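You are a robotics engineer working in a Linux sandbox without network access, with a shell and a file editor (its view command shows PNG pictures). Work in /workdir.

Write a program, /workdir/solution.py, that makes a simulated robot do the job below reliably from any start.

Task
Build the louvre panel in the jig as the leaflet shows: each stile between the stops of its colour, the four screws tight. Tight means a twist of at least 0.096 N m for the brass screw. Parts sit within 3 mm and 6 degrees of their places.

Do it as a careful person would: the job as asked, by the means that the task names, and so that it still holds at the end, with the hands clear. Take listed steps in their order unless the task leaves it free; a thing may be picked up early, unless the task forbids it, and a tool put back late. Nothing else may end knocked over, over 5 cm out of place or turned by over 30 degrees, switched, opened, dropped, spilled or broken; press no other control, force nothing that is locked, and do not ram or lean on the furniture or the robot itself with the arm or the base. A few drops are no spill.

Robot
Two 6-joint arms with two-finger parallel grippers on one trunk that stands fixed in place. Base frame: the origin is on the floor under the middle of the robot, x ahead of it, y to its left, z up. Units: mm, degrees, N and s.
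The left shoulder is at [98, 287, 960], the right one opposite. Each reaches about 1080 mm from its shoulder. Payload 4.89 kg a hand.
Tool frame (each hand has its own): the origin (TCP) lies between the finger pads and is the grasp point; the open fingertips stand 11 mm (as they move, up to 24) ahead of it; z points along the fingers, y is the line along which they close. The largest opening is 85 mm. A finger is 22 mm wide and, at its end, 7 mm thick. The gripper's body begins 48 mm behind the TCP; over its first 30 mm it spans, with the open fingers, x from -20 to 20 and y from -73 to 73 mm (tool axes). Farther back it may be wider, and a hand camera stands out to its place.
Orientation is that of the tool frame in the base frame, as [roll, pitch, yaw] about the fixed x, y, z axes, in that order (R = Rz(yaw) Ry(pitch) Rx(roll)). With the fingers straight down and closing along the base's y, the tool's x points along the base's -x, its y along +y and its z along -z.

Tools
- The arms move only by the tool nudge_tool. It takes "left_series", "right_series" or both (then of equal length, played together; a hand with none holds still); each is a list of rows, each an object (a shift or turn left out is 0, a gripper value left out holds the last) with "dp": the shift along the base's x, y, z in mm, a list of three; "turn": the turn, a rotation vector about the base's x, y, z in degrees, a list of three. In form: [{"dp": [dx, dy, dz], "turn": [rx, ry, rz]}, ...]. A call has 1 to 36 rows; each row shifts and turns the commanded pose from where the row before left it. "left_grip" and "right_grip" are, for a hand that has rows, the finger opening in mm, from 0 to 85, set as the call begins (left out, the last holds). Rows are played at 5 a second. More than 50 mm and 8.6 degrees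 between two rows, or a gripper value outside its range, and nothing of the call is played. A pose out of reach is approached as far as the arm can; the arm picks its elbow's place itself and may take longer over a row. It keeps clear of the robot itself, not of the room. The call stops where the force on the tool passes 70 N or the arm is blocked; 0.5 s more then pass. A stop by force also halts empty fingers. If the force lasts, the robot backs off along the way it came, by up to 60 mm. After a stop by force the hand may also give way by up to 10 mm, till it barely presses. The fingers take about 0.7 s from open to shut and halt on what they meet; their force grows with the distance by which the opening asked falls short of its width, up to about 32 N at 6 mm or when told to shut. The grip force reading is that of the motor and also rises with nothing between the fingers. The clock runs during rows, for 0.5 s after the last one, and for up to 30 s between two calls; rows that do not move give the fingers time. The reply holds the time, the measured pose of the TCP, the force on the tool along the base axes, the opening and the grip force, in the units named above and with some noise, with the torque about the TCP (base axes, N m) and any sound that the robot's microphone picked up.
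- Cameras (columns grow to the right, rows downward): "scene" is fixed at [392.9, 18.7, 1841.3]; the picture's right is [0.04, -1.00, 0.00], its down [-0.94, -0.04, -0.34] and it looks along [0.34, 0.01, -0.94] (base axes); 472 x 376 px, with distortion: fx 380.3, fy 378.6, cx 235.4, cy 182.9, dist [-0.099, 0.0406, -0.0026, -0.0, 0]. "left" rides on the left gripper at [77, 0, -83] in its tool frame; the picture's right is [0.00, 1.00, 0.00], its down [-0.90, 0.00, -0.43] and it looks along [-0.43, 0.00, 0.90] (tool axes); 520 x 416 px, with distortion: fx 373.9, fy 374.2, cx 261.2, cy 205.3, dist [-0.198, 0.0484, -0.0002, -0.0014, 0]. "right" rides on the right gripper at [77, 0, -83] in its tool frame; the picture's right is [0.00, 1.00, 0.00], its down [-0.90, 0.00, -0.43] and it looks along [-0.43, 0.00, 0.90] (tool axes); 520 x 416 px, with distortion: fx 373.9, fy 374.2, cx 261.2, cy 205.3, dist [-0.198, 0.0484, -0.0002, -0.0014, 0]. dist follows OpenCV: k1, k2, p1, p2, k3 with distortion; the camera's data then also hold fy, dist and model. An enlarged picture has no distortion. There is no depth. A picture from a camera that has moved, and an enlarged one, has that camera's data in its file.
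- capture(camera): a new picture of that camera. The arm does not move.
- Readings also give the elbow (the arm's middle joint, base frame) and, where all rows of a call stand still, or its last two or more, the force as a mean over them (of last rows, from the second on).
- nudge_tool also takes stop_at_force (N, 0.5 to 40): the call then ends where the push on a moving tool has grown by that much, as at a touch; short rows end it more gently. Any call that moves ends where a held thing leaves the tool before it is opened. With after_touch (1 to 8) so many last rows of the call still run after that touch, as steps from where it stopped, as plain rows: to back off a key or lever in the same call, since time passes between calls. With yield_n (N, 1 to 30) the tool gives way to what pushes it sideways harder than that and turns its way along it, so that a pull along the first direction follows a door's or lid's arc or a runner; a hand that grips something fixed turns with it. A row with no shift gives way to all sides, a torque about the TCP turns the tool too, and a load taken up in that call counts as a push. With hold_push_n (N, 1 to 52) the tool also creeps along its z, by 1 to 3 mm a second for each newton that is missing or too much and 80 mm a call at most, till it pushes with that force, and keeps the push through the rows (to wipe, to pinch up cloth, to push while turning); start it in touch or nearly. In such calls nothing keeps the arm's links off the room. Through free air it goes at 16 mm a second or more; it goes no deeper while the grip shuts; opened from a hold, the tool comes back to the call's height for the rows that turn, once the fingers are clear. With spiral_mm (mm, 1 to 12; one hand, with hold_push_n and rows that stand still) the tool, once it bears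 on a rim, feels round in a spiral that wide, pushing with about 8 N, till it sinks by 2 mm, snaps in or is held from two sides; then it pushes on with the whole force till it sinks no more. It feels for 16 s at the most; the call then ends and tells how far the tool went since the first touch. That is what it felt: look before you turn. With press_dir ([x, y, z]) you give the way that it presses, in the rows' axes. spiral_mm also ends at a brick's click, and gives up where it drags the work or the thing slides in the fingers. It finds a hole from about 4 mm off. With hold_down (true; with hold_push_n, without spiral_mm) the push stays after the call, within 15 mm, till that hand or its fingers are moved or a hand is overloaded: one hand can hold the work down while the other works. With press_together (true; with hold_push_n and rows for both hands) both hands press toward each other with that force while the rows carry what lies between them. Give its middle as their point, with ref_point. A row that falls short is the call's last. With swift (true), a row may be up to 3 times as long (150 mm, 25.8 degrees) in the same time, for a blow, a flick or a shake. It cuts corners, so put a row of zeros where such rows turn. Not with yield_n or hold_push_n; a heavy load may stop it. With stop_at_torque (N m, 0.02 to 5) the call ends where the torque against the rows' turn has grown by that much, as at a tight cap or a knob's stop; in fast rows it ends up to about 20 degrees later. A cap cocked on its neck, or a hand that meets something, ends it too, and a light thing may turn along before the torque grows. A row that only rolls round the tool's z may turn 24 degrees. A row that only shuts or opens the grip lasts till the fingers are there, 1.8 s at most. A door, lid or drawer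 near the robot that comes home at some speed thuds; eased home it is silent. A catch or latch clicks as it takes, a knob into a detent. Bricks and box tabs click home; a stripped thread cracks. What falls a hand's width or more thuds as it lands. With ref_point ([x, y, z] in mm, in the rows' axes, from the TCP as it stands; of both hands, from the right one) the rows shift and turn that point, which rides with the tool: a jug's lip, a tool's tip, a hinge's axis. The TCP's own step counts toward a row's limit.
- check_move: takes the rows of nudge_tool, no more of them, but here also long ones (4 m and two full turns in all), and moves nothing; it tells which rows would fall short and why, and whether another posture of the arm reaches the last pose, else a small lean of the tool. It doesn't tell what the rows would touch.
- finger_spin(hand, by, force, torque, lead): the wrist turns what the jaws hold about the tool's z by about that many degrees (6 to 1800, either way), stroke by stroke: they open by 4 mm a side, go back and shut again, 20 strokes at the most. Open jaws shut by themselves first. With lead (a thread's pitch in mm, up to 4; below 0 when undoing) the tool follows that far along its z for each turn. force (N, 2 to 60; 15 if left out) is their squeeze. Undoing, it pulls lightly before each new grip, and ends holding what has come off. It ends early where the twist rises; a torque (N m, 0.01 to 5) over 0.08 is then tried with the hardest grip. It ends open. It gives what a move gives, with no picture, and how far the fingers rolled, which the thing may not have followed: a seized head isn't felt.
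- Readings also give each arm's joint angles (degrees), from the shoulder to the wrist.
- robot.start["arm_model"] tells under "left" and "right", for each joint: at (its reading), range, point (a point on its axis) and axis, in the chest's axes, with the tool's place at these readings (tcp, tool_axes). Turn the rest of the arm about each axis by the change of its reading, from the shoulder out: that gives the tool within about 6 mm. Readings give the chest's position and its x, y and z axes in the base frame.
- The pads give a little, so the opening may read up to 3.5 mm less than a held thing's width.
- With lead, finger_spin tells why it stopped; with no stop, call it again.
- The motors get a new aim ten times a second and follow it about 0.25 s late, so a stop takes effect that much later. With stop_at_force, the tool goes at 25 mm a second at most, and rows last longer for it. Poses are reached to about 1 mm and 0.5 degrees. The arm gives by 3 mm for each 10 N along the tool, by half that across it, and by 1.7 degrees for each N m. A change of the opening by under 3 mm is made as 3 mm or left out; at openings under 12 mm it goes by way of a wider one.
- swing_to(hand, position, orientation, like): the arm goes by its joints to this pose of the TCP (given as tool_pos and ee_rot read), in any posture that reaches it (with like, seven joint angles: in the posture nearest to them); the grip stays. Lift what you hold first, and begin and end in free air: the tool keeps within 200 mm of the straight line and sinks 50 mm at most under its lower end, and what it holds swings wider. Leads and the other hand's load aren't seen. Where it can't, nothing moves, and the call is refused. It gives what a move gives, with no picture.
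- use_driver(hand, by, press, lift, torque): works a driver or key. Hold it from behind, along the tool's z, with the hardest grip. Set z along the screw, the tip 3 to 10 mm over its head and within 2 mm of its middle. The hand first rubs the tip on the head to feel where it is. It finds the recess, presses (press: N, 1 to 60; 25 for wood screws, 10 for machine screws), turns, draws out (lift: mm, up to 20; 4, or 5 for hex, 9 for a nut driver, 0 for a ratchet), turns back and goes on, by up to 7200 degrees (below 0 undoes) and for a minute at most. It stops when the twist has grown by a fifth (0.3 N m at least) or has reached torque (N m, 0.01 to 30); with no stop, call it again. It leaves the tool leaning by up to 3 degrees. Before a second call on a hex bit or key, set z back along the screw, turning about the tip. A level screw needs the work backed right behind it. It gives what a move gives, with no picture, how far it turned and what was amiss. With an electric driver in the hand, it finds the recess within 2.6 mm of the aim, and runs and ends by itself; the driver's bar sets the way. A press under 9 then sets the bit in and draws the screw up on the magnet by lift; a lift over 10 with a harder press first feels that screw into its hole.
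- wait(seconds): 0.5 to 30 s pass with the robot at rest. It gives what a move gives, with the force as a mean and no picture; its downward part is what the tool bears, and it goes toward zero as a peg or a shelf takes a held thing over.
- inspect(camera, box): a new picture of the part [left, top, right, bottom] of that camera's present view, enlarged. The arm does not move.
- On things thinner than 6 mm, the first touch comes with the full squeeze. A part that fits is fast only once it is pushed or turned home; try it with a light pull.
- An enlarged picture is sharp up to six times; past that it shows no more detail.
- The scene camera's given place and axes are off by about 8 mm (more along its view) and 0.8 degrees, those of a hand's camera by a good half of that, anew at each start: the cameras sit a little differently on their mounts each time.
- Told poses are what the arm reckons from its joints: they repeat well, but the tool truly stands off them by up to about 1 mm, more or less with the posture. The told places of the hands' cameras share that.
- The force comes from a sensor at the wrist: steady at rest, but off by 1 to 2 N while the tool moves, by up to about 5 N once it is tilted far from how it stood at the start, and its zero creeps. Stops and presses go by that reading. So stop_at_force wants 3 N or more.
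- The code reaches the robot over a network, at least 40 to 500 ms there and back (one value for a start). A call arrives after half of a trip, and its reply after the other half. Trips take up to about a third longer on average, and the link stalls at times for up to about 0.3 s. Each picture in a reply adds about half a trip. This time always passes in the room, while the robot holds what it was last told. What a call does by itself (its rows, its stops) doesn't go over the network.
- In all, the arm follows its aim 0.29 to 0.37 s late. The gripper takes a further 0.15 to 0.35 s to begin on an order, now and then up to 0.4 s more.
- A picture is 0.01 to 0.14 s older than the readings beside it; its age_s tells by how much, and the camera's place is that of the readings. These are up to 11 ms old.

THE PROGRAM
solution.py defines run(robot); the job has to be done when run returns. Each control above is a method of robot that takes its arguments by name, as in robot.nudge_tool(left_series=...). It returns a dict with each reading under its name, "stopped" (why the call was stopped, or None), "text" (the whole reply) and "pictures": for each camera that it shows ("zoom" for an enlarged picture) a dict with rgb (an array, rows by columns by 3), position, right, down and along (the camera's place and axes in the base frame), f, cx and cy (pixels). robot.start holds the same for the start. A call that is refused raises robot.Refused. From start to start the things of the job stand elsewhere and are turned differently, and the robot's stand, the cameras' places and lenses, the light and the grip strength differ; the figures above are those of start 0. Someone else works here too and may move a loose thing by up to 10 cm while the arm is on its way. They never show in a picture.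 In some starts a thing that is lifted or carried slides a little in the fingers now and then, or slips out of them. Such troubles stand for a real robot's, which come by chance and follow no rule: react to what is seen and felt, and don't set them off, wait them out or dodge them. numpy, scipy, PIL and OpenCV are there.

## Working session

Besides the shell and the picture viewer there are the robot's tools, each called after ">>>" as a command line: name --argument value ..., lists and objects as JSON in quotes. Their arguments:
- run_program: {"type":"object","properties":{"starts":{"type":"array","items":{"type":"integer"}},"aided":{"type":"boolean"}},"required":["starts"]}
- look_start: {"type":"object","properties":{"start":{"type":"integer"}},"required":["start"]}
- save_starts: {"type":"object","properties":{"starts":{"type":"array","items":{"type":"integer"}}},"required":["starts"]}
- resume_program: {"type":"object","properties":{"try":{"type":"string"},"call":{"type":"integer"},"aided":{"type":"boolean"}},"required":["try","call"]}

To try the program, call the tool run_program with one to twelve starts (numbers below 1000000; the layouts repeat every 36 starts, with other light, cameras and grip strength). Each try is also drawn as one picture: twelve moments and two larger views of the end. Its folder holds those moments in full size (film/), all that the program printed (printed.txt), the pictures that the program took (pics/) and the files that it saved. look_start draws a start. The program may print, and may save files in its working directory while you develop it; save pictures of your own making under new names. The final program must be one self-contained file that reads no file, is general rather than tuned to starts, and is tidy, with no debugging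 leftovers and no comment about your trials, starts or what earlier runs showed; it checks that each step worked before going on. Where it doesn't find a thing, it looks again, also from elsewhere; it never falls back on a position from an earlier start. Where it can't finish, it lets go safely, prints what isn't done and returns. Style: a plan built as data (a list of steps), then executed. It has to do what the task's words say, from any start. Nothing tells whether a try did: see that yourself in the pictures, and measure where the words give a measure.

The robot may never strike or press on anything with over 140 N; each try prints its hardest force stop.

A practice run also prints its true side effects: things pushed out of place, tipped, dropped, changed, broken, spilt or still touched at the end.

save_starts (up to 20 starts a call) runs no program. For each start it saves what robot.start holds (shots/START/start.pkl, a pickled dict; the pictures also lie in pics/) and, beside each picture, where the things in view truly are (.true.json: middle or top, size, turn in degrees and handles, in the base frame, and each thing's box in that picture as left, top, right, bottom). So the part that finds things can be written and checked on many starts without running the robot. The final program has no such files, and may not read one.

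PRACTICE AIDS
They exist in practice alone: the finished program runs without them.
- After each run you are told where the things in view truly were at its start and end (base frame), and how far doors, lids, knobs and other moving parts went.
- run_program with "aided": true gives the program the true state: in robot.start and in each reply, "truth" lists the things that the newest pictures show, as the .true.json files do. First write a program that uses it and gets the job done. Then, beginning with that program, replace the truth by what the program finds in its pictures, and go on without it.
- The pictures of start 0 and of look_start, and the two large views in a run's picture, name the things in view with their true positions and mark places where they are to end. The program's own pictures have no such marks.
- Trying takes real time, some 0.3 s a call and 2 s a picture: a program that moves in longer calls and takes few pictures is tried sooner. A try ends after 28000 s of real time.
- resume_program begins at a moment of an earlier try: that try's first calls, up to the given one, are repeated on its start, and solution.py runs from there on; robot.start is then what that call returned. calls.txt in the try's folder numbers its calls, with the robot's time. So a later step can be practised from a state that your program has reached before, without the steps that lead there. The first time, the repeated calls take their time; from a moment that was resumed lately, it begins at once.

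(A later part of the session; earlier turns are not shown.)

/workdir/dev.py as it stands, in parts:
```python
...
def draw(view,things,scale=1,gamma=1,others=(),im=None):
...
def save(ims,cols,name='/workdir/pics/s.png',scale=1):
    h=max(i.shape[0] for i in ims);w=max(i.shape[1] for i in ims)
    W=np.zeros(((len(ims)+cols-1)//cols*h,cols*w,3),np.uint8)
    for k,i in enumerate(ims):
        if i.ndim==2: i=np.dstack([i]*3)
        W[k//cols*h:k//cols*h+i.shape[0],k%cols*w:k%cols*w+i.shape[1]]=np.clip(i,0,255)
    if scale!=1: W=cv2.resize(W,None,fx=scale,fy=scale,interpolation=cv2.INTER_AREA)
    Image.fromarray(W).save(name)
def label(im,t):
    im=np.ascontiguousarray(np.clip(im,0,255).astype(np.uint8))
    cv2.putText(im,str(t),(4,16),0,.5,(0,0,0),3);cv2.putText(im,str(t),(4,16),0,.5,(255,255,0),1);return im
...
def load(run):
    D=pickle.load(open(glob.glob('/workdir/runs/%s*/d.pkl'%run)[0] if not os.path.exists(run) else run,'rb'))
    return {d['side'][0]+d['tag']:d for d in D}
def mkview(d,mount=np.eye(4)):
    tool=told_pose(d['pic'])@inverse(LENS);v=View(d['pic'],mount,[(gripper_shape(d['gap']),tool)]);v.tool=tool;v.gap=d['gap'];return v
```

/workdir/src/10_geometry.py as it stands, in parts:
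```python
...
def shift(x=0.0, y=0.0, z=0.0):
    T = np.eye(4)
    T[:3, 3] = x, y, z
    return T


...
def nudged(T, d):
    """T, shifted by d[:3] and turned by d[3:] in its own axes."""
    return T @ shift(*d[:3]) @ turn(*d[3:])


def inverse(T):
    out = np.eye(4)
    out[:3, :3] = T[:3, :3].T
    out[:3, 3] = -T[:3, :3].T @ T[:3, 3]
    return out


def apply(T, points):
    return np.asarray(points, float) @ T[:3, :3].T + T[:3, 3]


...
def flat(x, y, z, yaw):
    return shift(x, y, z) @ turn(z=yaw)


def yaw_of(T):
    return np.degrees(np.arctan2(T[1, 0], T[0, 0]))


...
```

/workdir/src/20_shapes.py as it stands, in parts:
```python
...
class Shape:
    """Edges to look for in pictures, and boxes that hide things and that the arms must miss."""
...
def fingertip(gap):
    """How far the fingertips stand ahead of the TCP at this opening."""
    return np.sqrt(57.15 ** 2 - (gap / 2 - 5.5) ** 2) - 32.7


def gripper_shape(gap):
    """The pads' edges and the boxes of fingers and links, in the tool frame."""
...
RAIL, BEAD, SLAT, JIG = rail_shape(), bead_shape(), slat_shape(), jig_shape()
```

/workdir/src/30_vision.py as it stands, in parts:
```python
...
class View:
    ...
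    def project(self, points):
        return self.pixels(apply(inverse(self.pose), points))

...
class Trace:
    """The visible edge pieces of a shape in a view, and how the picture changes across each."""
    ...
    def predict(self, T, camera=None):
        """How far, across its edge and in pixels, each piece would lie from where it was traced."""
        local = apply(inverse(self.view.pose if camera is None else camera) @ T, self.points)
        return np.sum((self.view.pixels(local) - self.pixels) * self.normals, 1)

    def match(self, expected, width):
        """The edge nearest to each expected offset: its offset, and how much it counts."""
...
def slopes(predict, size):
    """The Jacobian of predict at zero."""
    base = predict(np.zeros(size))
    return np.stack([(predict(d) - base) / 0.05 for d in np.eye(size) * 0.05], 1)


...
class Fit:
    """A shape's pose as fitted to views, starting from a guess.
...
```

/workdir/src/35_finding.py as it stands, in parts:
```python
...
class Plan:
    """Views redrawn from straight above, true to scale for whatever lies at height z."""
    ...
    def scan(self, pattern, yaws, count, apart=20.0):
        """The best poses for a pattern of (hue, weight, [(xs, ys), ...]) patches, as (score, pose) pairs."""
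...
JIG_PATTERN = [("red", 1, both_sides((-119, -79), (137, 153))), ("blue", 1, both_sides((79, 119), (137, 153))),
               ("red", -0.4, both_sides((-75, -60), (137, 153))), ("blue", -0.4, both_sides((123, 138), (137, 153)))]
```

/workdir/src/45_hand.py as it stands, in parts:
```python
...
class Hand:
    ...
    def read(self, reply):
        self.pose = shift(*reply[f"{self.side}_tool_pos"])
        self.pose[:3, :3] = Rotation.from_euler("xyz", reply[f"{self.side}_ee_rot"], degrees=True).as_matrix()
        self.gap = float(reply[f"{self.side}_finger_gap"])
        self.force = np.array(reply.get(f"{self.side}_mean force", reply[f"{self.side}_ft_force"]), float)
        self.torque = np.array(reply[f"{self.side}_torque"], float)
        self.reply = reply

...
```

>>> run_program --starts '[9,21,22,24,32,33]' --aided true

```text
start 9: the program ran to its end; ended at 119 s after 71 calls; force stops 0; side effects: none; picture: runs/010_start9/film.png
truly, at the start (base frame, mm): red-tipped stile middle [869.0, -316.0, 758.0], turned 5.0 degrees; louvre rail middle [769.0, -580.0, 758.0], turned -91.0 degrees; cover bead middle [784.0, -451.0, 754.0], turned -3.0 degrees; blue-tipped stile middle [798.0, -385.0, 758.0], turned -3.0 degrees; louvre rail middle [791.0, -655.0, 758.0], turned -71.0 degrees; cover bead middle [781.0, -513.0, 754.0], turned -3.0 degrees; louvre slat middle [709.0, 273.0, 767.0], turned 0.0 degrees; louvre slat middle [711.0, 241.0, 767.0], turned 0.0 degrees; louvre slat middle [712.0, 209.0, 767.0], turned 0.0 degrees; louvre slat middle [714.0, 177.0, 767.0], turned 0.0 degrees; louvre slat middle [716.0, 145.0, 767.0], turned 0.0 degrees; louvre slat middle [717.0, 113.0, 767.0], turned 0.0 degrees; brass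 screw middle [873.0, 280.0, 756.0], turned -93.0 degrees; brass screw middle [870.0, 230.0, 756.0], turned -93.0 degrees; brass screw middle [867.0, 180.0, 756.0], turned -93.0 degrees; brass screw middle [872.0, 92.0, 743.0], turned 11.0 degrees
truly, at the end (base frame, mm): red-tipped stile middle [869.0, -316.0, 758.0], turned 5.0 degrees; louvre rail middle [769.0, -580.0, 758.0], turned -91.0 degrees; cover bead middle [784.0, -451.0, 754.0], turned -3.0 degrees; blue-tipped stile middle [798.0, -385.0, 758.0], turned -3.0 degrees; louvre rail middle [791.0, -655.0, 758.0], turned -71.0 degrees; cover bead middle [781.0, -513.0, 754.0], turned -3.0 degrees; louvre slat middle [709.0, 273.0, 767.0], turned 0.0 degrees; louvre slat middle [711.0, 241.0, 767.0], turned 0.0 degrees; louvre slat middle [712.0, 209.0, 767.0], turned 0.0 degrees; louvre slat middle [714.0, 177.0, 767.0], turned 0.0 degrees; louvre slat middle [716.0, 145.0, 767.0], turned 0.0 degrees; louvre slat middle [717.0, 113.0, 767.0], turned 0.0 degrees; brass screw middle [873.0, 280.0, 756.0], turned -93.0 degrees; brass screw middle [870.0, 230.0, 756.0], turned -93.0 degrees; brass screw middle [867.0, 180.0, 756.0], turned -93.0 degrees; cross screwdriver middle [802.0, 395.0, 841.0], turned 15.0 degrees

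start 21: the program ran to its end; ended at 124 s after 71 calls; force stops 0; side effects: none; picture: runs/010_start21/film.png
truly, at the start (base frame, mm): red-tipped stile middle [825.0, -330.0, 758.0], turned 0.0 degrees; louvre rail middle [803.0, -562.0, 758.0], turned -87.0 degrees; cover bead middle [914.0, -426.0, 753.0], turned 0.0 degrees; blue-tipped stile middle [833.0, -377.0, 758.0], turned 0.0 degrees; louvre rail middle [764.0, -657.0, 758.0], turned -90.0 degrees; cover bead middle [833.0, -504.0, 754.0], turned 0.0 degrees; louvre slat middle [788.0, 274.0, 767.0], turned -37.0 degrees; louvre slat middle [784.0, 242.0, 767.0], turned -37.0 degrees; louvre slat middle [779.0, 210.0, 767.0], turned -37.0 degrees; louvre slat middle [775.0, 179.0, 767.0], turned -37.0 degrees; louvre slat middle [771.0, 147.0, 767.0], turned -37.0 degrees; louvre slat middle [767.0, 115.0, 767.0], turned -37.0 degrees; brass screw middle [976.0, 385.0, 743.0], turned 153.0 degrees; brass screw middle [929.0, 226.0, 756.0], turned -86.0 degrees; brass screw middle [932.0, 176.0, 756.0], turned -86.0 degrees; brass screw middle [935.0, 126.0, 756.0], turned -86.0 degrees
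truly, at the end (base frame, mm): red-tipped stile middle [825.0, -330.0, 758.0], turned 0.0 degrees; louvre rail middle [803.0, -562.0, 758.0], turned -87.0 degrees; cover bead middle [914.0, -426.0, 753.0], turned 0.0 degrees; blue-tipped stile middle [833.0, -377.0, 758.0], turned 0.0 degrees; louvre rail middle [764.0, -657.0, 758.0], turned -90.0 degrees; cover bead middle [833.0, -504.0, 754.0], turned 0.0 degrees; louvre slat middle [788.0, 274.0, 767.0], turned -37.0 degrees; louvre slat middle [784.0, 242.0, 767.0], turned -37.0 degrees; louvre slat middle [779.0, 210.0, 767.0], turned -37.0 degrees; louvre slat middle [775.0, 179.0, 767.0], turned -37.0 degrees; louvre slat middle [771.0, 147.0, 767.0], turned -37.0 degrees; louvre slat middle [767.0, 115.0, 767.0], turned -37.0 degrees; brass screw middle [976.0, 385.0, 743.0], turned 153.0 degrees; brass screw middle [929.0, 226.0, 756.0], turned -86.0 degrees; brass screw middle [932.0, 176.0, 756.0], turned -86.0 degrees; electric cross screwdriver middle [832.0, 401.0, 899.0], turned 12.0 degrees

start 22: the program ran to its end; ended at 140 s after 71 calls; force stops 0; side effects: none; picture: runs/010_start22/film.png
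truly, at the start (base frame, mm): red-tipped stile middle [771.0, -312.0, 758.0], turned 4.0 degrees; louvre rail middle [873.0, -640.0, 758.0], turned 20.0 degrees; cover bead middle [799.0, -168.0, 756.0], turned 179.0 degrees; blue-tipped stile middle [844.0, -382.0, 758.0], turned 0.0 degrees; louvre rail middle [705.0, -710.0, 758.0], turned -5.0 degrees; cover bead middle [919.0, -490.0, 752.0], turned -175.0 degrees; louvre slat middle [725.0, 293.0, 767.0], turned 0.0 degrees; louvre slat middle [728.0, 261.0, 767.0], turned 0.0 degrees; louvre slat middle [731.0, 230.0, 767.0], turned 0.0 degrees; louvre slat middle [734.0, 198.0, 767.0], turned 0.0 degrees; louvre slat middle [737.0, 166.0, 767.0], turned 0.0 degrees; louvre slat middle [740.0, 134.0, 767.0], turned 0.0 degrees; brass screw middle [893.0, 286.0, 756.0], turned -81.0 degrees; brass screw middle [901.0, 237.0, 756.0], turned -81.0 degrees; brass screw middle [909.0, 187.0, 756.0], turned -81.0 degrees; brass screw middle [917.0, 138.0, 756.0], turned -81.0 degrees
truly, at the end (base frame, mm): red-tipped stile middle [771.0, -312.0, 758.0], turned 4.0 degrees; louvre rail middle [873.0, -640.0, 758.0], turned 20.0 degrees; cover bead middle [799.0, -168.0, 756.0], turned 179.0 degrees; blue-tipped stile middle [844.0, -382.0, 758.0], turned 0.0 degrees; louvre rail middle [705.0, -710.0, 758.0], turned -5.0 degrees; cover bead middle [919.0, -490.0, 752.0], turned -175.0 degrees; louvre slat middle [725.0, 293.0, 767.0], turned 0.0 degrees; louvre slat middle [728.0, 261.0, 767.0], turned 0.0 degrees; louvre slat middle [731.0, 230.0, 767.0], turned 0.0 degrees; louvre slat middle [734.0, 198.0, 767.0], turned 0.0 degrees; louvre slat middle [737.0, 166.0, 767.0], turned 0.0 degrees; brass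 screw middle [893.0, 286.0, 756.0], turned -81.0 degrees; brass screw middle [901.0, 237.0, 756.0], turned -81.0 degrees; brass screw middle [909.0, 187.0, 756.0], turned -81.0 degrees; cross screwdriver middle [803.0, 421.0, 841.0], turned -2.0 degrees; electric cross screwdriver middle [886.0, 417.0, 899.0], turned -2.0 degrees

start 24: the program ran to its end; ended at 132 s after 71 calls; force stops 0; side effects: none; picture: runs/010_start24/film.png
truly, at the start (base frame, mm): red-tipped stile middle [829.0, -271.0, 758.0], turned -3.0 degrees; louvre rail middle [765.0, -527.0, 758.0], turned -92.0 degrees; cover bead middle [823.0, -392.0, 754.0], turned 2.0 degrees; blue-tipped stile middle [846.0, -329.0, 758.0], turned 2.0 degrees; louvre rail middle [905.0, -585.0, 758.0], turned -88.0 degrees; cover bead middle [861.0, -471.0, 754.0], turned -178.0 degrees; louvre slat middle [757.0, 338.0, 767.0], turned 0.0 degrees; louvre slat middle [760.0, 306.0, 767.0], turned 0.0 degrees; louvre slat middle [762.0, 274.0, 767.0], turned 0.0 degrees; louvre slat middle [764.0, 242.0, 767.0], turned 0.0 degrees; louvre slat middle [767.0, 210.0, 767.0], turned 0.0 degrees; louvre slat middle [769.0, 178.0, 767.0], turned 0.0 degrees; brass screw middle [909.0, 370.0, 756.0], turned -78.0 degrees; brass screw middle [920.0, 321.0, 756.0], turned -78.0 degrees; brass screw middle [931.0, 272.0, 756.0], turned -78.0 degrees; brass screw middle [941.0, 223.0, 756.0], turned -78.0 degrees
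truly, at the end (base frame, mm): red-tipped stile middle [829.0, -271.0, 758.0], turned -3.0 degrees; louvre rail middle [765.0, -527.0, 758.0], turned -92.0 degrees; cover bead middle [823.0, -392.0, 754.0], turned 2.0 degrees; blue-tipped stile middle [846.0, -329.0, 758.0], turned 2.0 degrees; louvre rail middle [905.0, -585.0, 758.0], turned -88.0 degrees; cover bead middle [861.0, -471.0, 754.0], turned -178.0 degrees; louvre slat middle [757.0, 338.0, 767.0], turned 0.0 degrees; louvre slat middle [760.0, 306.0, 767.0], turned 0.0 degrees; louvre slat middle [762.0, 274.0, 767.0], turned 0.0 degrees; louvre slat middle [764.0, 242.0, 767.0], turned 0.0 degrees; brass screw middle [909.0, 370.0, 756.0], turned -78.0 degrees; brass screw middle [920.0, 321.0, 756.0], turned -78.0 degrees; brass screw middle [931.0, 272.0, 756.0], turned -78.0 degrees; brass screw middle [941.0, 223.0, 756.0], turned -78.0 degrees; cross screwdriver middle [808.0, 473.0, 841.0], turned 7.0 degrees; electric cross screwdriver middle [890.0, 482.0, 899.0], turned 7.0 degrees

start 32: the program ran to its end; ended at 140 s after 71 calls; force stops 0; side effects: none; picture: runs/010_start32/film.png
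truly, at the start (base frame, mm): red-tipped stile middle [807.0, -167.0, 758.0], turned -2.0 degrees; louvre rail middle [833.0, -434.0, 758.0], turned -90.0 degrees; cover bead middle [839.0, -30.0, 756.0], turned -2.0 degrees; blue-tipped stile middle [774.0, -226.0, 758.0], turned 2.0 degrees; louvre rail middle [715.0, -570.0, 758.0], turned 173.0 degrees; cover bead middle [834.0, -362.0, 754.0], turned -3.0 degrees; louvre slat middle [707.0, 444.0, 767.0], turned 0.0 degrees; louvre slat middle [712.0, 412.0, 767.0], turned 0.0 degrees; louvre slat middle [717.0, 381.0, 767.0], turned 0.0 degrees; louvre slat middle [722.0, 349.0, 767.0], turned 0.0 degrees; louvre slat middle [727.0, 317.0, 767.0], turned 0.0 degrees; louvre slat middle [731.0, 286.0, 767.0], turned 0.0 degrees; brass screw middle [1062.0, 370.0, 743.0], turned -13.0 degrees; brass screw middle [1017.0, 297.0, 756.0], turned -129.0 degrees; brass screw middle [875.0, 265.0, 743.0], turned 124.0 degrees; cross screwdriver middle [701.0, 534.0, 841.0], turned 9.0 degrees
truly, at the end (base frame, mm): red-tipped stile middle [807.0, -167.0, 758.0], turned -2.0 degrees; louvre rail middle [833.0, -434.0, 758.0], turned -90.0 degrees; cover bead middle [839.0, -30.0, 756.0], turned -2.0 degrees; blue-tipped stile middle [774.0, -226.0, 758.0], turned 2.0 degrees; louvre rail middle [715.0, -570.0, 758.0], turned 173.0 degrees; cover bead middle [834.0, -362.0, 754.0], turned -3.0 degrees; louvre slat middle [707.0, 444.0, 767.0], turned 0.0 degrees; louvre slat middle [712.0, 412.0, 767.0], turned 0.0 degrees; louvre slat middle [717.0, 381.0, 767.0], turned 0.0 degrees; louvre slat middle [722.0, 349.0, 767.0], turned 0.0 degrees; louvre slat middle [727.0, 317.0, 767.0], turned 0.0 degrees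; louvre slat middle [731.0, 286.0, 767.0], turned 0.0 degrees; brass screw middle [1062.0, 370.0, 743.0], turned -13.0 degrees; brass screw middle [1017.0, 297.0, 756.0], turned -129.0 degrees; electric cross screwdriver middle [783.0, 546.0, 899.0], turned 9.0 degrees; cross screwdriver middle [701.0, 534.0, 841.0], turned 9.0 degrees
truly, parts that move: way bar (green end pushed in: it drives in; red: o slides from -5 (shut) to 5 (open) mm: 5 at the start, 5 to 5 on the way, 5 at the end

start 33: the program ran to its end; ended at 138 s after 71 calls; force stops 0; side effects: none; picture: runs/010_start33/film.png
truly, at the start (base frame, mm): red-tipped stile middle [919.0, -312.0, 758.0], turned -1.0 degrees; louvre rail middle [803.0, -575.0, 758.0], turned -90.0 degrees; cover bead middle [845.0, -452.0, 754.0], turned -2.0 degrees; blue-tipped stile middle [820.0, -371.0, 758.0], turned -4.0 degrees; louvre rail middle [765.0, -659.0, 758.0], turned 113.0 degrees; cover bead middle [843.0, -514.0, 754.0], turned -2.0 degrees; louvre slat middle [760.0, 270.0, 767.0], turned 27.0 degrees; louvre slat middle [762.0, 238.0, 767.0], turned 27.0 degrees; louvre slat middle [763.0, 206.0, 767.0], turned 27.0 degrees; louvre slat middle [764.0, 174.0, 767.0], turned 27.0 degrees; louvre slat middle [765.0, 142.0, 767.0], turned 27.0 degrees; louvre slat middle [766.0, 110.0, 767.0], turned 27.0 degrees; brass screw middle [1020.0, 277.0, 743.0], turned -179.0 degrees; brass screw middle [904.0, 239.0, 756.0], turned -90.0 degrees; brass screw middle [903.0, 189.0, 756.0], turned -90.0 degrees; brass screw middle [926.0, 95.0, 743.0], turned 102.0 degrees
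truly, at the end (base frame, mm): red-tipped stile middle [919.0, -312.0, 758.0], turned -1.0 degrees; louvre rail middle [803.0, -575.0, 758.0], turned -90.0 degrees; cover bead middle [845.0, -452.0, 754.0], turned -2.0 degrees; blue-tipped stile middle [820.0, -371.0, 758.0], turned -4.0 degrees; louvre rail middle [765.0, -659.0, 758.0], turned 113.0 degrees; cover bead middle [843.0, -514.0, 754.0], turned -2.0 degrees; louvre slat middle [760.0, 270.0, 767.0], turned 27.0 degrees; louvre slat middle [762.0, 238.0, 767.0], turned 27.0 degrees; louvre slat middle [763.0, 206.0, 767.0], turned 27.0 degrees; louvre slat middle [764.0, 174.0, 767.0], turned 27.0 degrees; louvre slat middle [765.0, 142.0, 767.0], turned 27.0 degrees; louvre slat middle [766.0, 110.0, 767.0], turned 27.0 degrees; brass screw middle [1020.0, 277.0, 743.0], turned -179.0 degrees; brass screw middle [904.0, 239.0, 756.0], turned -90.0 degrees; brass screw middle [903.0, 189.0, 756.0], turned -90.0 degrees; electric cross screwdriver middle [839.0, 431.0, 899.0], turned 19.0 degrees
```

```bash
cd /workdir && for s in 9 21 22 24 32 33; do head -4 runs/010_start$s/printed.txt | cut -c1-150; grep fail runs/010_start$s/printed.txt; done; cat > v1.py <<'E'
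exec(open('/workdir/dev.py').read())
ims=[]
for s in (9,21,22,24,32,33):
    D=load('010_start%d'%s)
    ims+=[label(D[k]['pic']['rgb'],'%d %s'%(s,k)) for k in ('rs2','rs1','rs0','ls3','ls4')]
save(ims,5,scale=.7)
E
python3 v1.py
```

```text
s0 [ 757.   -0. 1068.] 6.8
0.45116743445396423 [780. 188. 794.] [776.99289452 185.8210403  748.39267541] 0.35816897532519004 0.23077207738970076
0.4511655271053314 [ 780. -102.  794.] [ 779.6750276  -100.02097605  752.49583652] 0.893560327033832 0.8448454671557568
0.12488575279712677 [ 800. -100.  794.] [ 797.12985504 -100.01807291  752.30813763] 0.44056559379085497 0.21900809205258154
s0 [ 756.   -0. 1068.] 6.5
0.3807934820652008 [822. 188. 794.] [823.46548427 187.25958628 746.77147261] 0.34499302970020906 0.2722309821009216
0.3807896673679352 [ 822. -102.  794.] [ 823.36841321 -100.4527689   753.19535896] 0.8975380542122746 0.8493917517062064
0.11165692657232285 [842. 190. 794.] [832.8958047  200.2515732  743.71457043] 0.31581654536379555 0.25932009499935765
s0 [ 757.   -0. 1068.] 7.0
0.4540144205093384 [776. 188. 794.] [780.46617129 192.36503445 755.58993787] 0.3394826625323146 0.32940388186916697
0.45401251316070557 [ 776. -102.  794.] [ 777.19356395 -101.86818289  753.53488597] 0.92145093741784 0.8878654631288978
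0.11274127662181854 [797.33748161 -85.46877205 794.        ] [796.75245731 -96.0783542  754.33938385] 0.22427223580391498 0.21361303331560283
s0 [ 757.   -0. 1068.] 6.3
0.4714261591434479 [828. -58. 794.] [831.62165413 -54.49562164 746.01875177] 0.9593170865394077 0.9463187894207459
0.3821069300174713 [828. 232. 794.] [837.61020314 237.46705531 744.64229319] 0.4386414968124866 0.38046837351475654
0.187404066324234 [848. -56. 794.] [837.38160934 -52.76687207 738.88423055] 0.5640431117824949 0.36961378401898715
s0 [ 757.   -0. 1067.] 6.3
0.7339715957641602 [770.  50. 794.] [770.39431129  49.75943873 750.08130791] 0.926937433314604 0.8858772066599705
0.44900450110435486 [ 770. -238.  794.] [ 774.26878264 -242.0221782   750.13195718] 0.37606233975195064 0.3294094929191321
0.19097819924354553 [790.  52. 794.] [787.24112896  49.80838671 750.15234064] 0.47813029809385826 0.19343744893013232
s0 [ 757.    0. 1067.] 6.7
0.4113868474960327 [ 822. -100.  794.] [822.90556327 -99.5548956  751.71655046] 0.9351941940700728 0.8886606088450051
0.4113868474960327 [822. 190. 794.] [820.40332874 188.92722251 751.95156051] 0.4143226340787528 0.30636783211826984
0.0935928225517273 [ 797.96948443 -115.09942227  794.        ] [ 791.29227798 -116.28612254  744.48240542] 0.3170511626084968 0.3086394599124906
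```

View /workdir/pics/s.png

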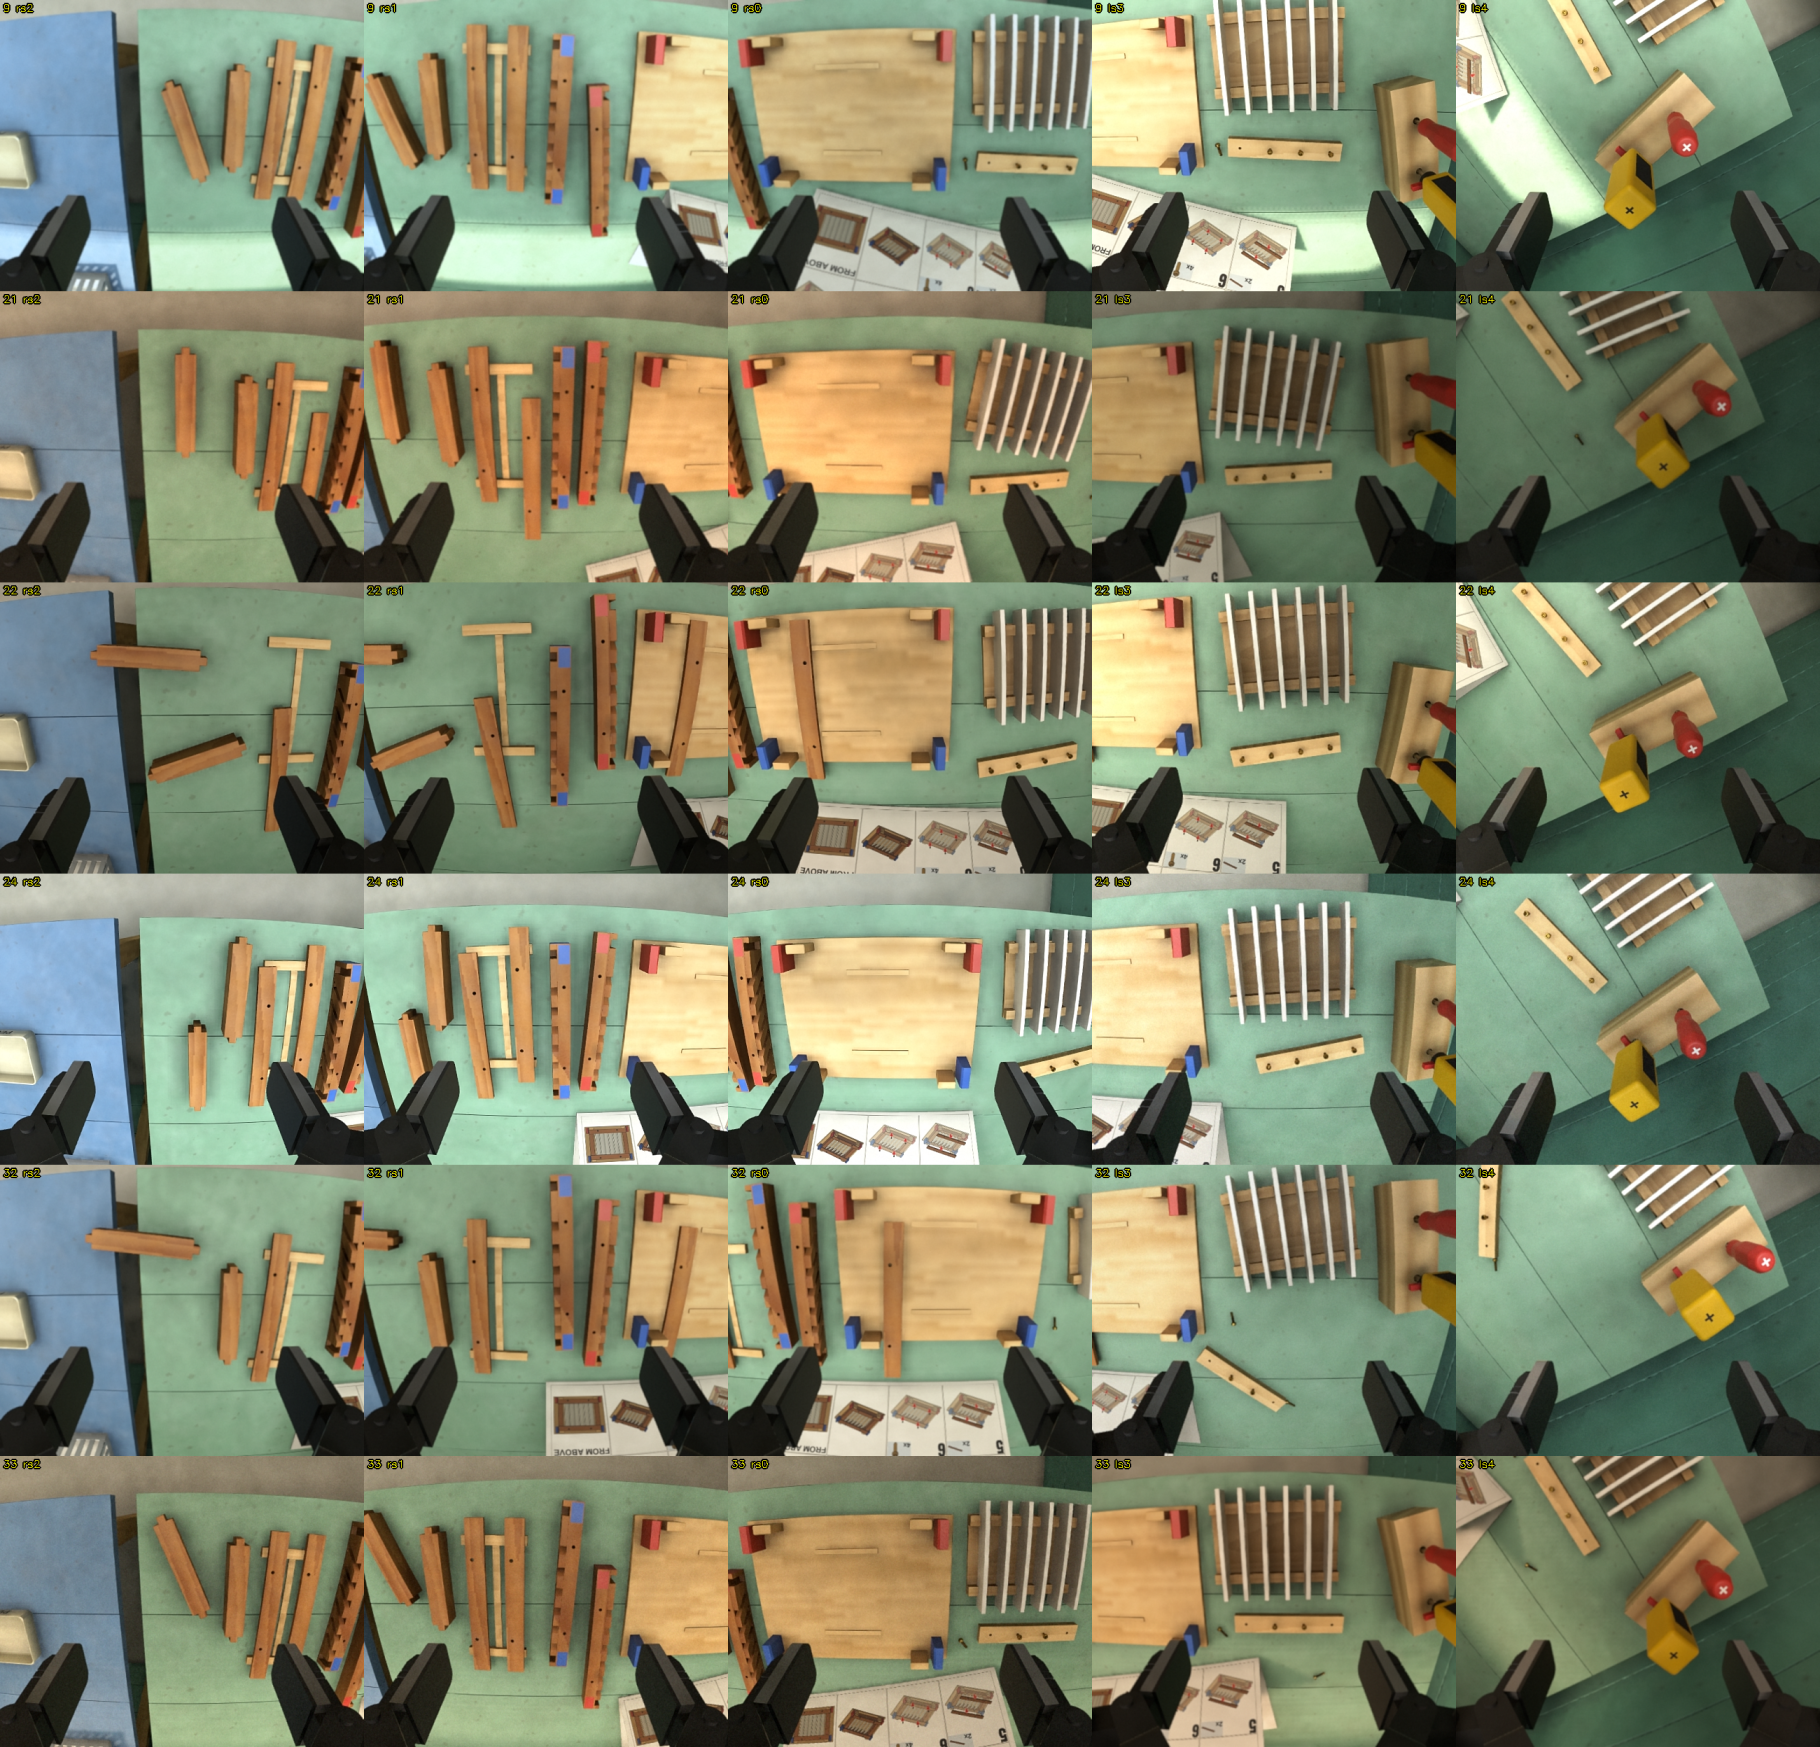

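```bash
cd /workdir && cat > c1.py <<'E'
exec(open('/workdir/dev.py').read())
RUNS={0:'009_start0',**{s:'010_start%d'%s for s in(9,21,22,24,32,33)}}
def findjig(v):
    best=None
    for s,T in Plan([v],794,(800,0),(300,360)).scan(JIG_PATTERN,range(-6,7,3),2):
        f=Fit(JIG,T@shift(z=-42),[v],(12,12,15,1,1,3))
        if best is None or f.share>best.share: best=f
    return best.pose
def bundle(V,J,fs=1e-5,zs=3.,extra=None,m=None,iters=5,noise=(.4,.4,.4,.05,.05,.05)):
    n=len(V);f0=[v.focal.copy() for v in V];x=np.zeros(13+6*n)
    if m is not None: x[:6]=m
    sig=np.r_[8,8,12,1,1,1,fs,30,30,zs,.05,.05,3,np.tile(noise,n)]
    def setv(k,x):
        V[k].pose=V[k].tool@nudged(np.eye(4),x[13+6*k:19+6*k])@inverse(V[k].tool)@nudged(V[k].told,x[:6]);V[k].focal=f0[k]*(1+x[6]/100)
    for it in range(iters):
        A=[];F=[];W=[]
        for k,v in enumerate(V):
            setv(k,x);t=Trace(v,JIG,nudged(J,x[7:13]),[],6);Jm=np.zeros((len(t.points),len(x)))
            for i in list(range(13))+list(range(13+6*k,19+6*k)):
                y=x.copy();y[i]+=.02;setv(k,y);Jm[:,i]=t.predict(nudged(J,y[7:13]))/.02
            setv(k,x);f,w=t.match(np.zeros(len(Jm)),2.5 if it<2 else 1.2);A.append(Jm);F.append(f);W.append(w)
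        A=np.vstack(A);F=np.concatenate(F);W=np.concatenate(W);d=np.zeros(len(x))
        for c in(2,1,.7,.7):
            w=4*W/(1+((F-A@d)/c)**2)**2;N=A.T@(A*w[:,None])+np.diag(sig**-2);d=np.linalg.solve(N,A.T@(w*F)-x/sig**2)
        x+=d
    for k in range(n): setv(k,x)
    sd=np.sqrt(np.diag(np.linalg.inv(N)))
    return x,sd,np.median(abs(F-A@d))
def rough(V,J):
    P=[inverse(v.pose)@Fit(JIG,J,[v],(14,14,18,1.5,1.5,2)).pose for v in V]
    pts=np.array([[a,b,20] for a in(-100,100) for b in(-140,140)])
    def r(x): return np.concatenate([(apply(nudged(v.told,x[:6])@p,pts)-apply(nudged(J,[*x[6:8],0,0,0,x[8]]),pts)).ravel() for v,p in zip(V,P)]+[x[:6]/[5,5,8,.5,.5,.5]])
    x=least_squares(r,np.zeros(9),loss='soft_l1').x
    return x[:6],nudged(J,[*x[6:8],0,0,0,x[8]])
if __name__=='__main__':
    out={}
    for s,run in RUNS.items():
        D=load(run);J=findjig(mkview(D['rs0']));J=flat(J[0,3],J[1,3],752,yaw_of(J))
        for h in'rl':
            mk=lambda:[mkview(D[h+'c%d'%k]) for k in range(6)]
            m,J1=rough(mk(),J)
            for fs in(1e-5,2):
                x,sd,res=bundle(mk(),J1,fs,m=m);T=nudged(J1,x[7:13])
                print(s,h,x[:7],T[:3,3],round(yaw_of(T),2),'res %.3f'%res,'arm',x[13:].reshape(-1,6).std(0)[[0,1,2,5]], sd[[0,2,3,6,9]] if s==0 else '')
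                out[s,h,fs]=(x,T)
    pickle.dump(out,open('c1.pkl','wb'))
E
python3 c1.py
```

```text
0 r [ 5.47  4.37 -9.46 -0.69 -2.1   1.85 -0.  ] [799.35 338.71 750.98] -2.9 res 1.010 arm [0.27 0.34 0.2  0.02] [1.49 1.1  0.13 0.   1.17]
0 r [ 7.62  4.31 -7.28 -0.84 -2.5   1.83 -1.01] [799.74 338.53 751.79] -2.95 res 1.021 arm [0.32 0.33 0.23 0.02] [1.34 1.81 0.13 0.58 1.2 ]
0 l [ 2.09 -2.03  5.81 -0.05 -0.15  0.69  0.  ] [780.48 340.22 750.11] -0.53 res 0.763 arm [0.1  0.12 0.18 0.01] [1.15 1.03 0.1  0.   1.13]
0 l [ 3.09 -0.31  8.59  0.2  -0.4   0.67 -1.33] [781.07 340.29 750.41] -0.61 res 0.817 arm [0.12 0.08 0.11 0.01] [1.11 1.49 0.11 0.45 1.15]
9 r [ 1.66 -0.57  1.71  0.38 -0.33 -0.24 -0.  ] [ 777.61 -100.57  750.82] -0.18 res 0.172 arm [0.1  0.17 0.12 0.01] 
9 r [ 1.63 -0.4   2.44  0.4  -0.32 -0.26 -0.25] [ 777.63 -100.57  750.99] -0.16 res 0.174 arm [0.11 0.17 0.09 0.01] 
9 l [-0.45 -0.81 -1.28 -0.36 -0.19  0.39 -0.  ] [777.98 -99.92 749.99] -0.14 res 0.128 arm [0.1  0.11 0.17 0.01] 
9 l [-0.44 -0.45 -0.25 -0.32 -0.19  0.39 -0.37] [778.01 -99.91 750.31] -0.14 res 0.127 arm [0.11 0.11 0.18 0.01] 
21 r [ 0.07  0.84  4.1  -0.23  0.01 -0.34 -0.  ] [827.81 -99.89 751.01] -0.13 res 0.173 arm [0.16 0.13 0.15 0.02] 
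21 r [ 0.05  1.03  4.85 -0.21  0.01 -0.35 -0.25] [827.83 -99.9  751.17] -0.11 res 0.170 arm [0.17 0.14 0.13 0.02] 
21 l [ 1.05  1.92 -8.59  0.08  0.37 -0.04 -0.  ] [ 827.82 -100.42  750.48] -0.0 res 0.184 arm [0.07 0.07 0.15 0.02] 
21 l [ 1.04  2.1  -7.65  0.1   0.37 -0.04 -0.31] [ 827.83 -100.39  750.61] -0.0 res 0.192 arm [0.07 0.08 0.14 0.02] 
22 r [ 1.35 -0.15  3.1  -0.07 -0.11  0.54 -0.  ] [ 777.82 -100.41  751.19] -0.07 res 0.131 arm [0.08 0.07 0.06 0.01] 
22 r [ 1.36  0.22  4.89 -0.03 -0.11  0.55 -0.59] [ 777.87 -100.41  751.53] -0.08 res 0.129 arm [0.1  0.07 0.11 0.01] 
22 l [ 1.79  2.06 -4.69 -0.16  0.25 -0.02 -0.  ] [ 777.03 -101.06  751.05] -0.2 res 0.137 arm [0.06 0.15 0.12 0.01] 
22 l [ 1.8   2.33 -3.89 -0.13  0.25 -0.02 -0.28] [ 777.06 -101.04  751.28] -0.2 res 0.138 arm [0.07 0.16 0.12 0.01] 
24 r [-0.04  2.25 -5.92  0.55  0.52 -0.31 -0.  ] [828.39 -50.49 750.94] -0.2 res 0.132 arm [0.08 0.06 0.2  0.01] 
24 r [-0.05  2.66 -3.99  0.6   0.52 -0.31 -0.64] [828.44 -50.5  751.38] -0.2 res 0.130 arm [0.08 0.06 0.1  0.01] 
24 l [-2.85 -3.23 -0.47 -0.2   0.01 -0.03 -0.  ] [828.13 -50.09 750.61] -0.21 res 0.145 arm [0.09 0.06 0.18 0.01] 
24 l [-2.82 -3.06  0.32 -0.18  0.   -0.02 -0.27] [828.14 -50.07 750.73] -0.22 res 0.143 arm [0.09 0.07 0.16 0.01] 
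32 r [-0.55  4.11  2.45 -0.4   0.16 -0.03 -0.  ] [777.97  50.31 750.21] -0.06 res 0.143 arm [0.1  0.07 0.08 0.01] 
32 r [-0.49  4.38  3.51 -0.37  0.14 -0.01 -0.36] [777.99  50.3  750.44] -0.09 res 0.142 arm [0.11 0.07 0.07 0.01] 
32 l [-1.55 -3.66 -8.   -0.05  0.09 -0.08 -0.  ] [777.93  49.84 750.18] -0.14 res 0.145 arm [0.12 0.09 0.12 0.01] 
32 l [-1.58 -3.41 -6.89 -0.02  0.1  -0.08 -0.35] [777.96  49.84 750.37] -0.14 res 0.149 arm [0.12 0.09 0.09 0.01] 
33 r [ 2.63  2.43  2.88 -0.22 -0.37 -0.04 -0.  ] [827.7  -99.83 751.31] -0.04 res 0.138 arm [0.08 0.07 0.12 0.01] 
33 r [ 2.62  2.59  3.67 -0.2  -0.37 -0.04 -0.26] [827.72 -99.83 751.46] -0.04 res 0.139 arm [0.09 0.07 0.11 0.01] 
33 l [  1.49   1.86 -10.61  -0.    -0.46   0.06  -0.  ] [ 827.23 -100.14  750.89] -0.13 res 0.174 arm [0.17 0.05 0.11 0.02] 
33 l [  1.47   1.89 -10.4    0.    -0.46   0.06  -0.07] [ 827.23 -100.14  750.92] -0.13 res 0.178 arm [0.17 0.05 0.11 0.02] 
```

```bash
cd /workdir && cat > c2.py <<'E'
exec(open('/workdir/c1.py').read().split("if __name__")[0])
C=pickle.load(open('c1.pkl','rb'))
ims=[]
for s,h in((24,'r'),(22,'l')):
    D=load(RUNS[s]);m=nudged(np.eye(4),C[s,h,1e-5][0][:6])
    for k in(0,1,2):
        d=D[h+'c%d'%k];v=mkview(d,m);v.blinds=[];g=gripper_shape(d['gap'])
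        im=draw(v,[(g,v.tool)],4,.55);p=v.project(apply(v.tool,[0,d['gap']/2+5,fingertip(d['gap'])-15]))*4
        x,y=int(min(p[0]-260,2080-520)),int(min(p[1]-260,1664-520));ims.append(label(im[y:y+520,x:x+520],'%d%s %.1f'%(s,h,d['gap'])))
save(ims,3)
E
python3 c2.py
```

```text
(no output)
```

View /workdir/pics/s.png

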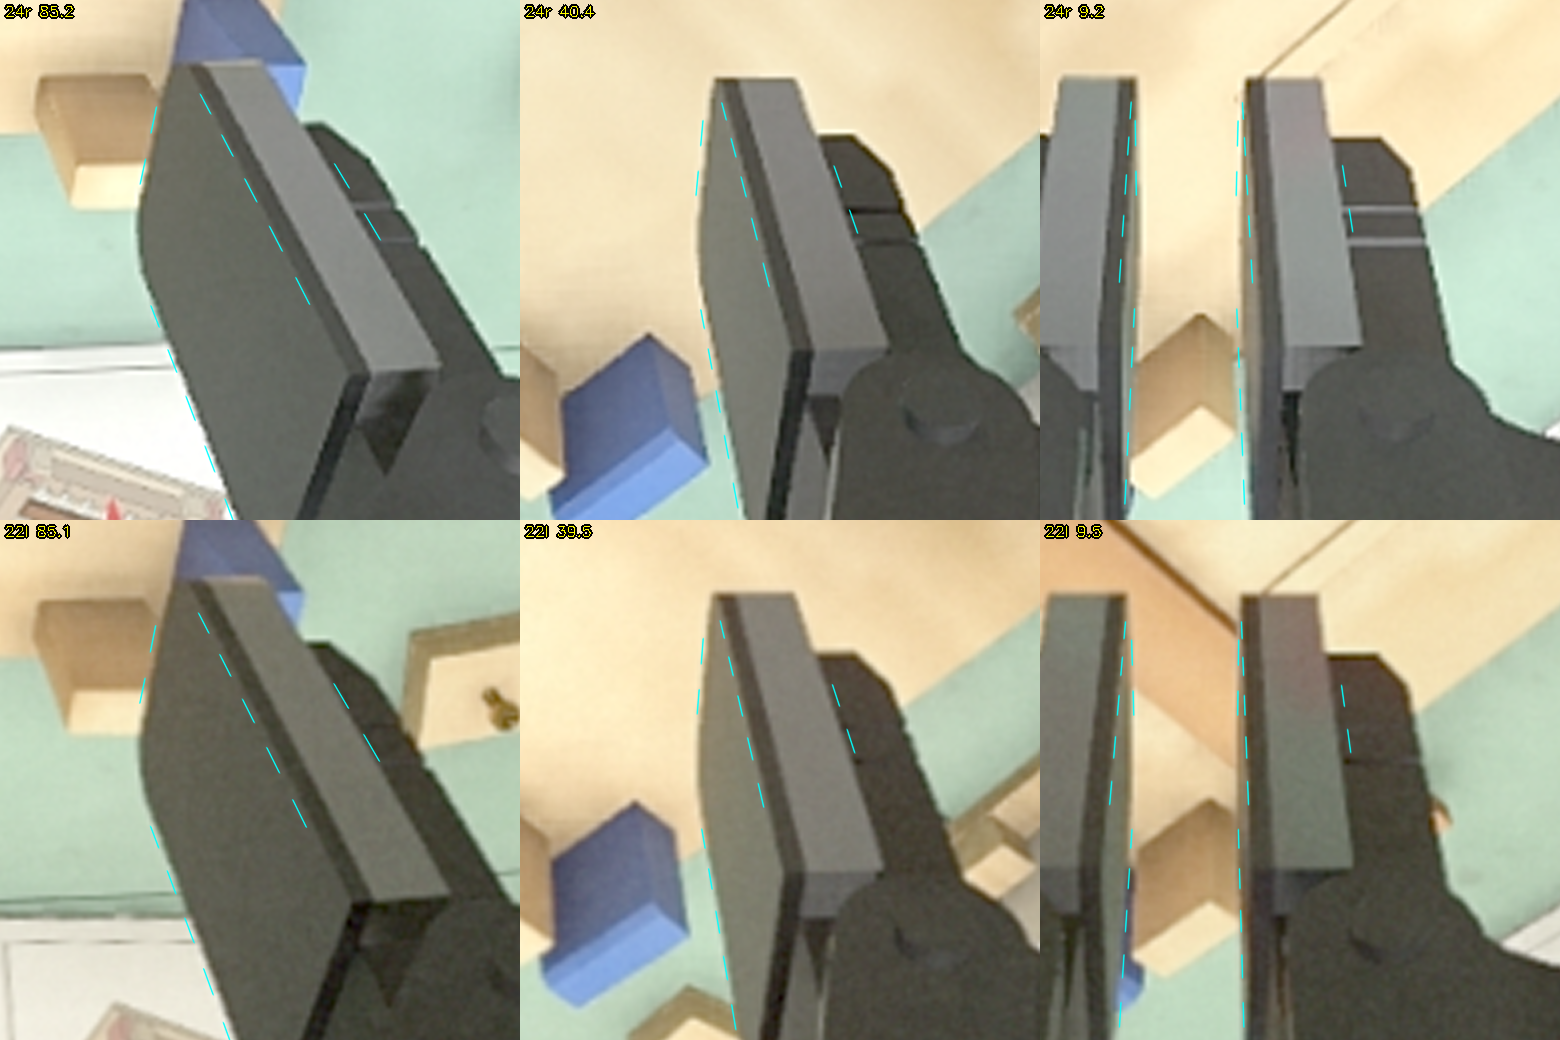

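```bash
cd /workdir && cat > c3.py <<'E'
exec(open('/workdir/c1.py').read().split("if __name__")[0])
C=pickle.load(open('c1.pkl','rb'))
def G(gap):
    tip, half = fingertip(gap), gap / 2
    edges=[]
    for s in (-1, 1):
        inner, outer = half * s, (half + 7.5) * s
        edges += [((-11, inner, tip - 34), (-11, inner, tip - 5)), ((-7, inner, tip), (7, inner, tip)),((10, inner, tip - 1), (10, outer, tip - 1)),((11, outer, tip - 12), (11, outer, tip - 4))]
    return Shape(edges,[[(0,1),(0,1),(-200,-199)]],piece=5)
for k in range(6):
    rows=[]
    for s in(9,21,22,24,32,33):
        D=load(RUNS[s])
        for h in'rl':
            d=D[h+'c%d'%k];v=mkview(d,nudged(np.eye(4),C[s,h,1e-5][0][:6]));v.blinds=[];g=G(d['gap'])
            t=Trace(v,g,v.tool,[],6);f,w=t.match(np.zeros(len(t.points)),3)
            J=slopes(lambda d:t.predict(v.tool@shift(*d)),3)
            r=[]
            for e in range(8):
                ax=[1,2,2,1][e%4];sg=1 if ax==2 else(-1 if e<4 else 1);i=(t.owners==e)&(w>.3)
                r.append(np.median(f[i]/J[i,ax]*sg) if i.any() else np.nan)
            rows.append(r)
    print(round(d['gap']),np.nanmedian(rows,0),np.nanstd(rows,0))
E
python3 c3.py 2>&1 | grep -v Warn
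```

```text
85 [ 0.05  0.08 -0.5  -0.81  0.38 -0.87 -0.84 -0.44] [0.42 1.66 0.44 0.55 0.16 0.36 0.39 0.34]
40 [ 0.01 -0.12 -0.87 -1.05  0.41 -2.18 -0.97 -0.57] [0.29 1.5  0.48 0.34 0.15 0.98 0.48 0.18]
10 [-0.03  0.77 -1.11 -1.15  0.41 -9.86 -1.05 -0.64] [0.15 3.3  0.48 0.22 0.22 6.29 0.46 0.21]
60 [-0.03  0.51 -0.76 -1.07  0.28 -1.14 -1.02 -0.54] [0.32 0.95 0.46 0.36 0.18 0.73 0.53 0.2 ]
26 [-0.09  0.34 -0.97 -1.12  0.29 -3.52 -1.03 -0.6 ] [0.24 1.88 0.5  0.36 0.2  1.62 0.56 0.2 ]
0 [-0.03 16.96 -1.04 -2.13  0.03 16.96 -1.12 -1.6 ] [  0.6  328.76   0.48   0.49   0.6  328.76   0.49   0.2 ]
```

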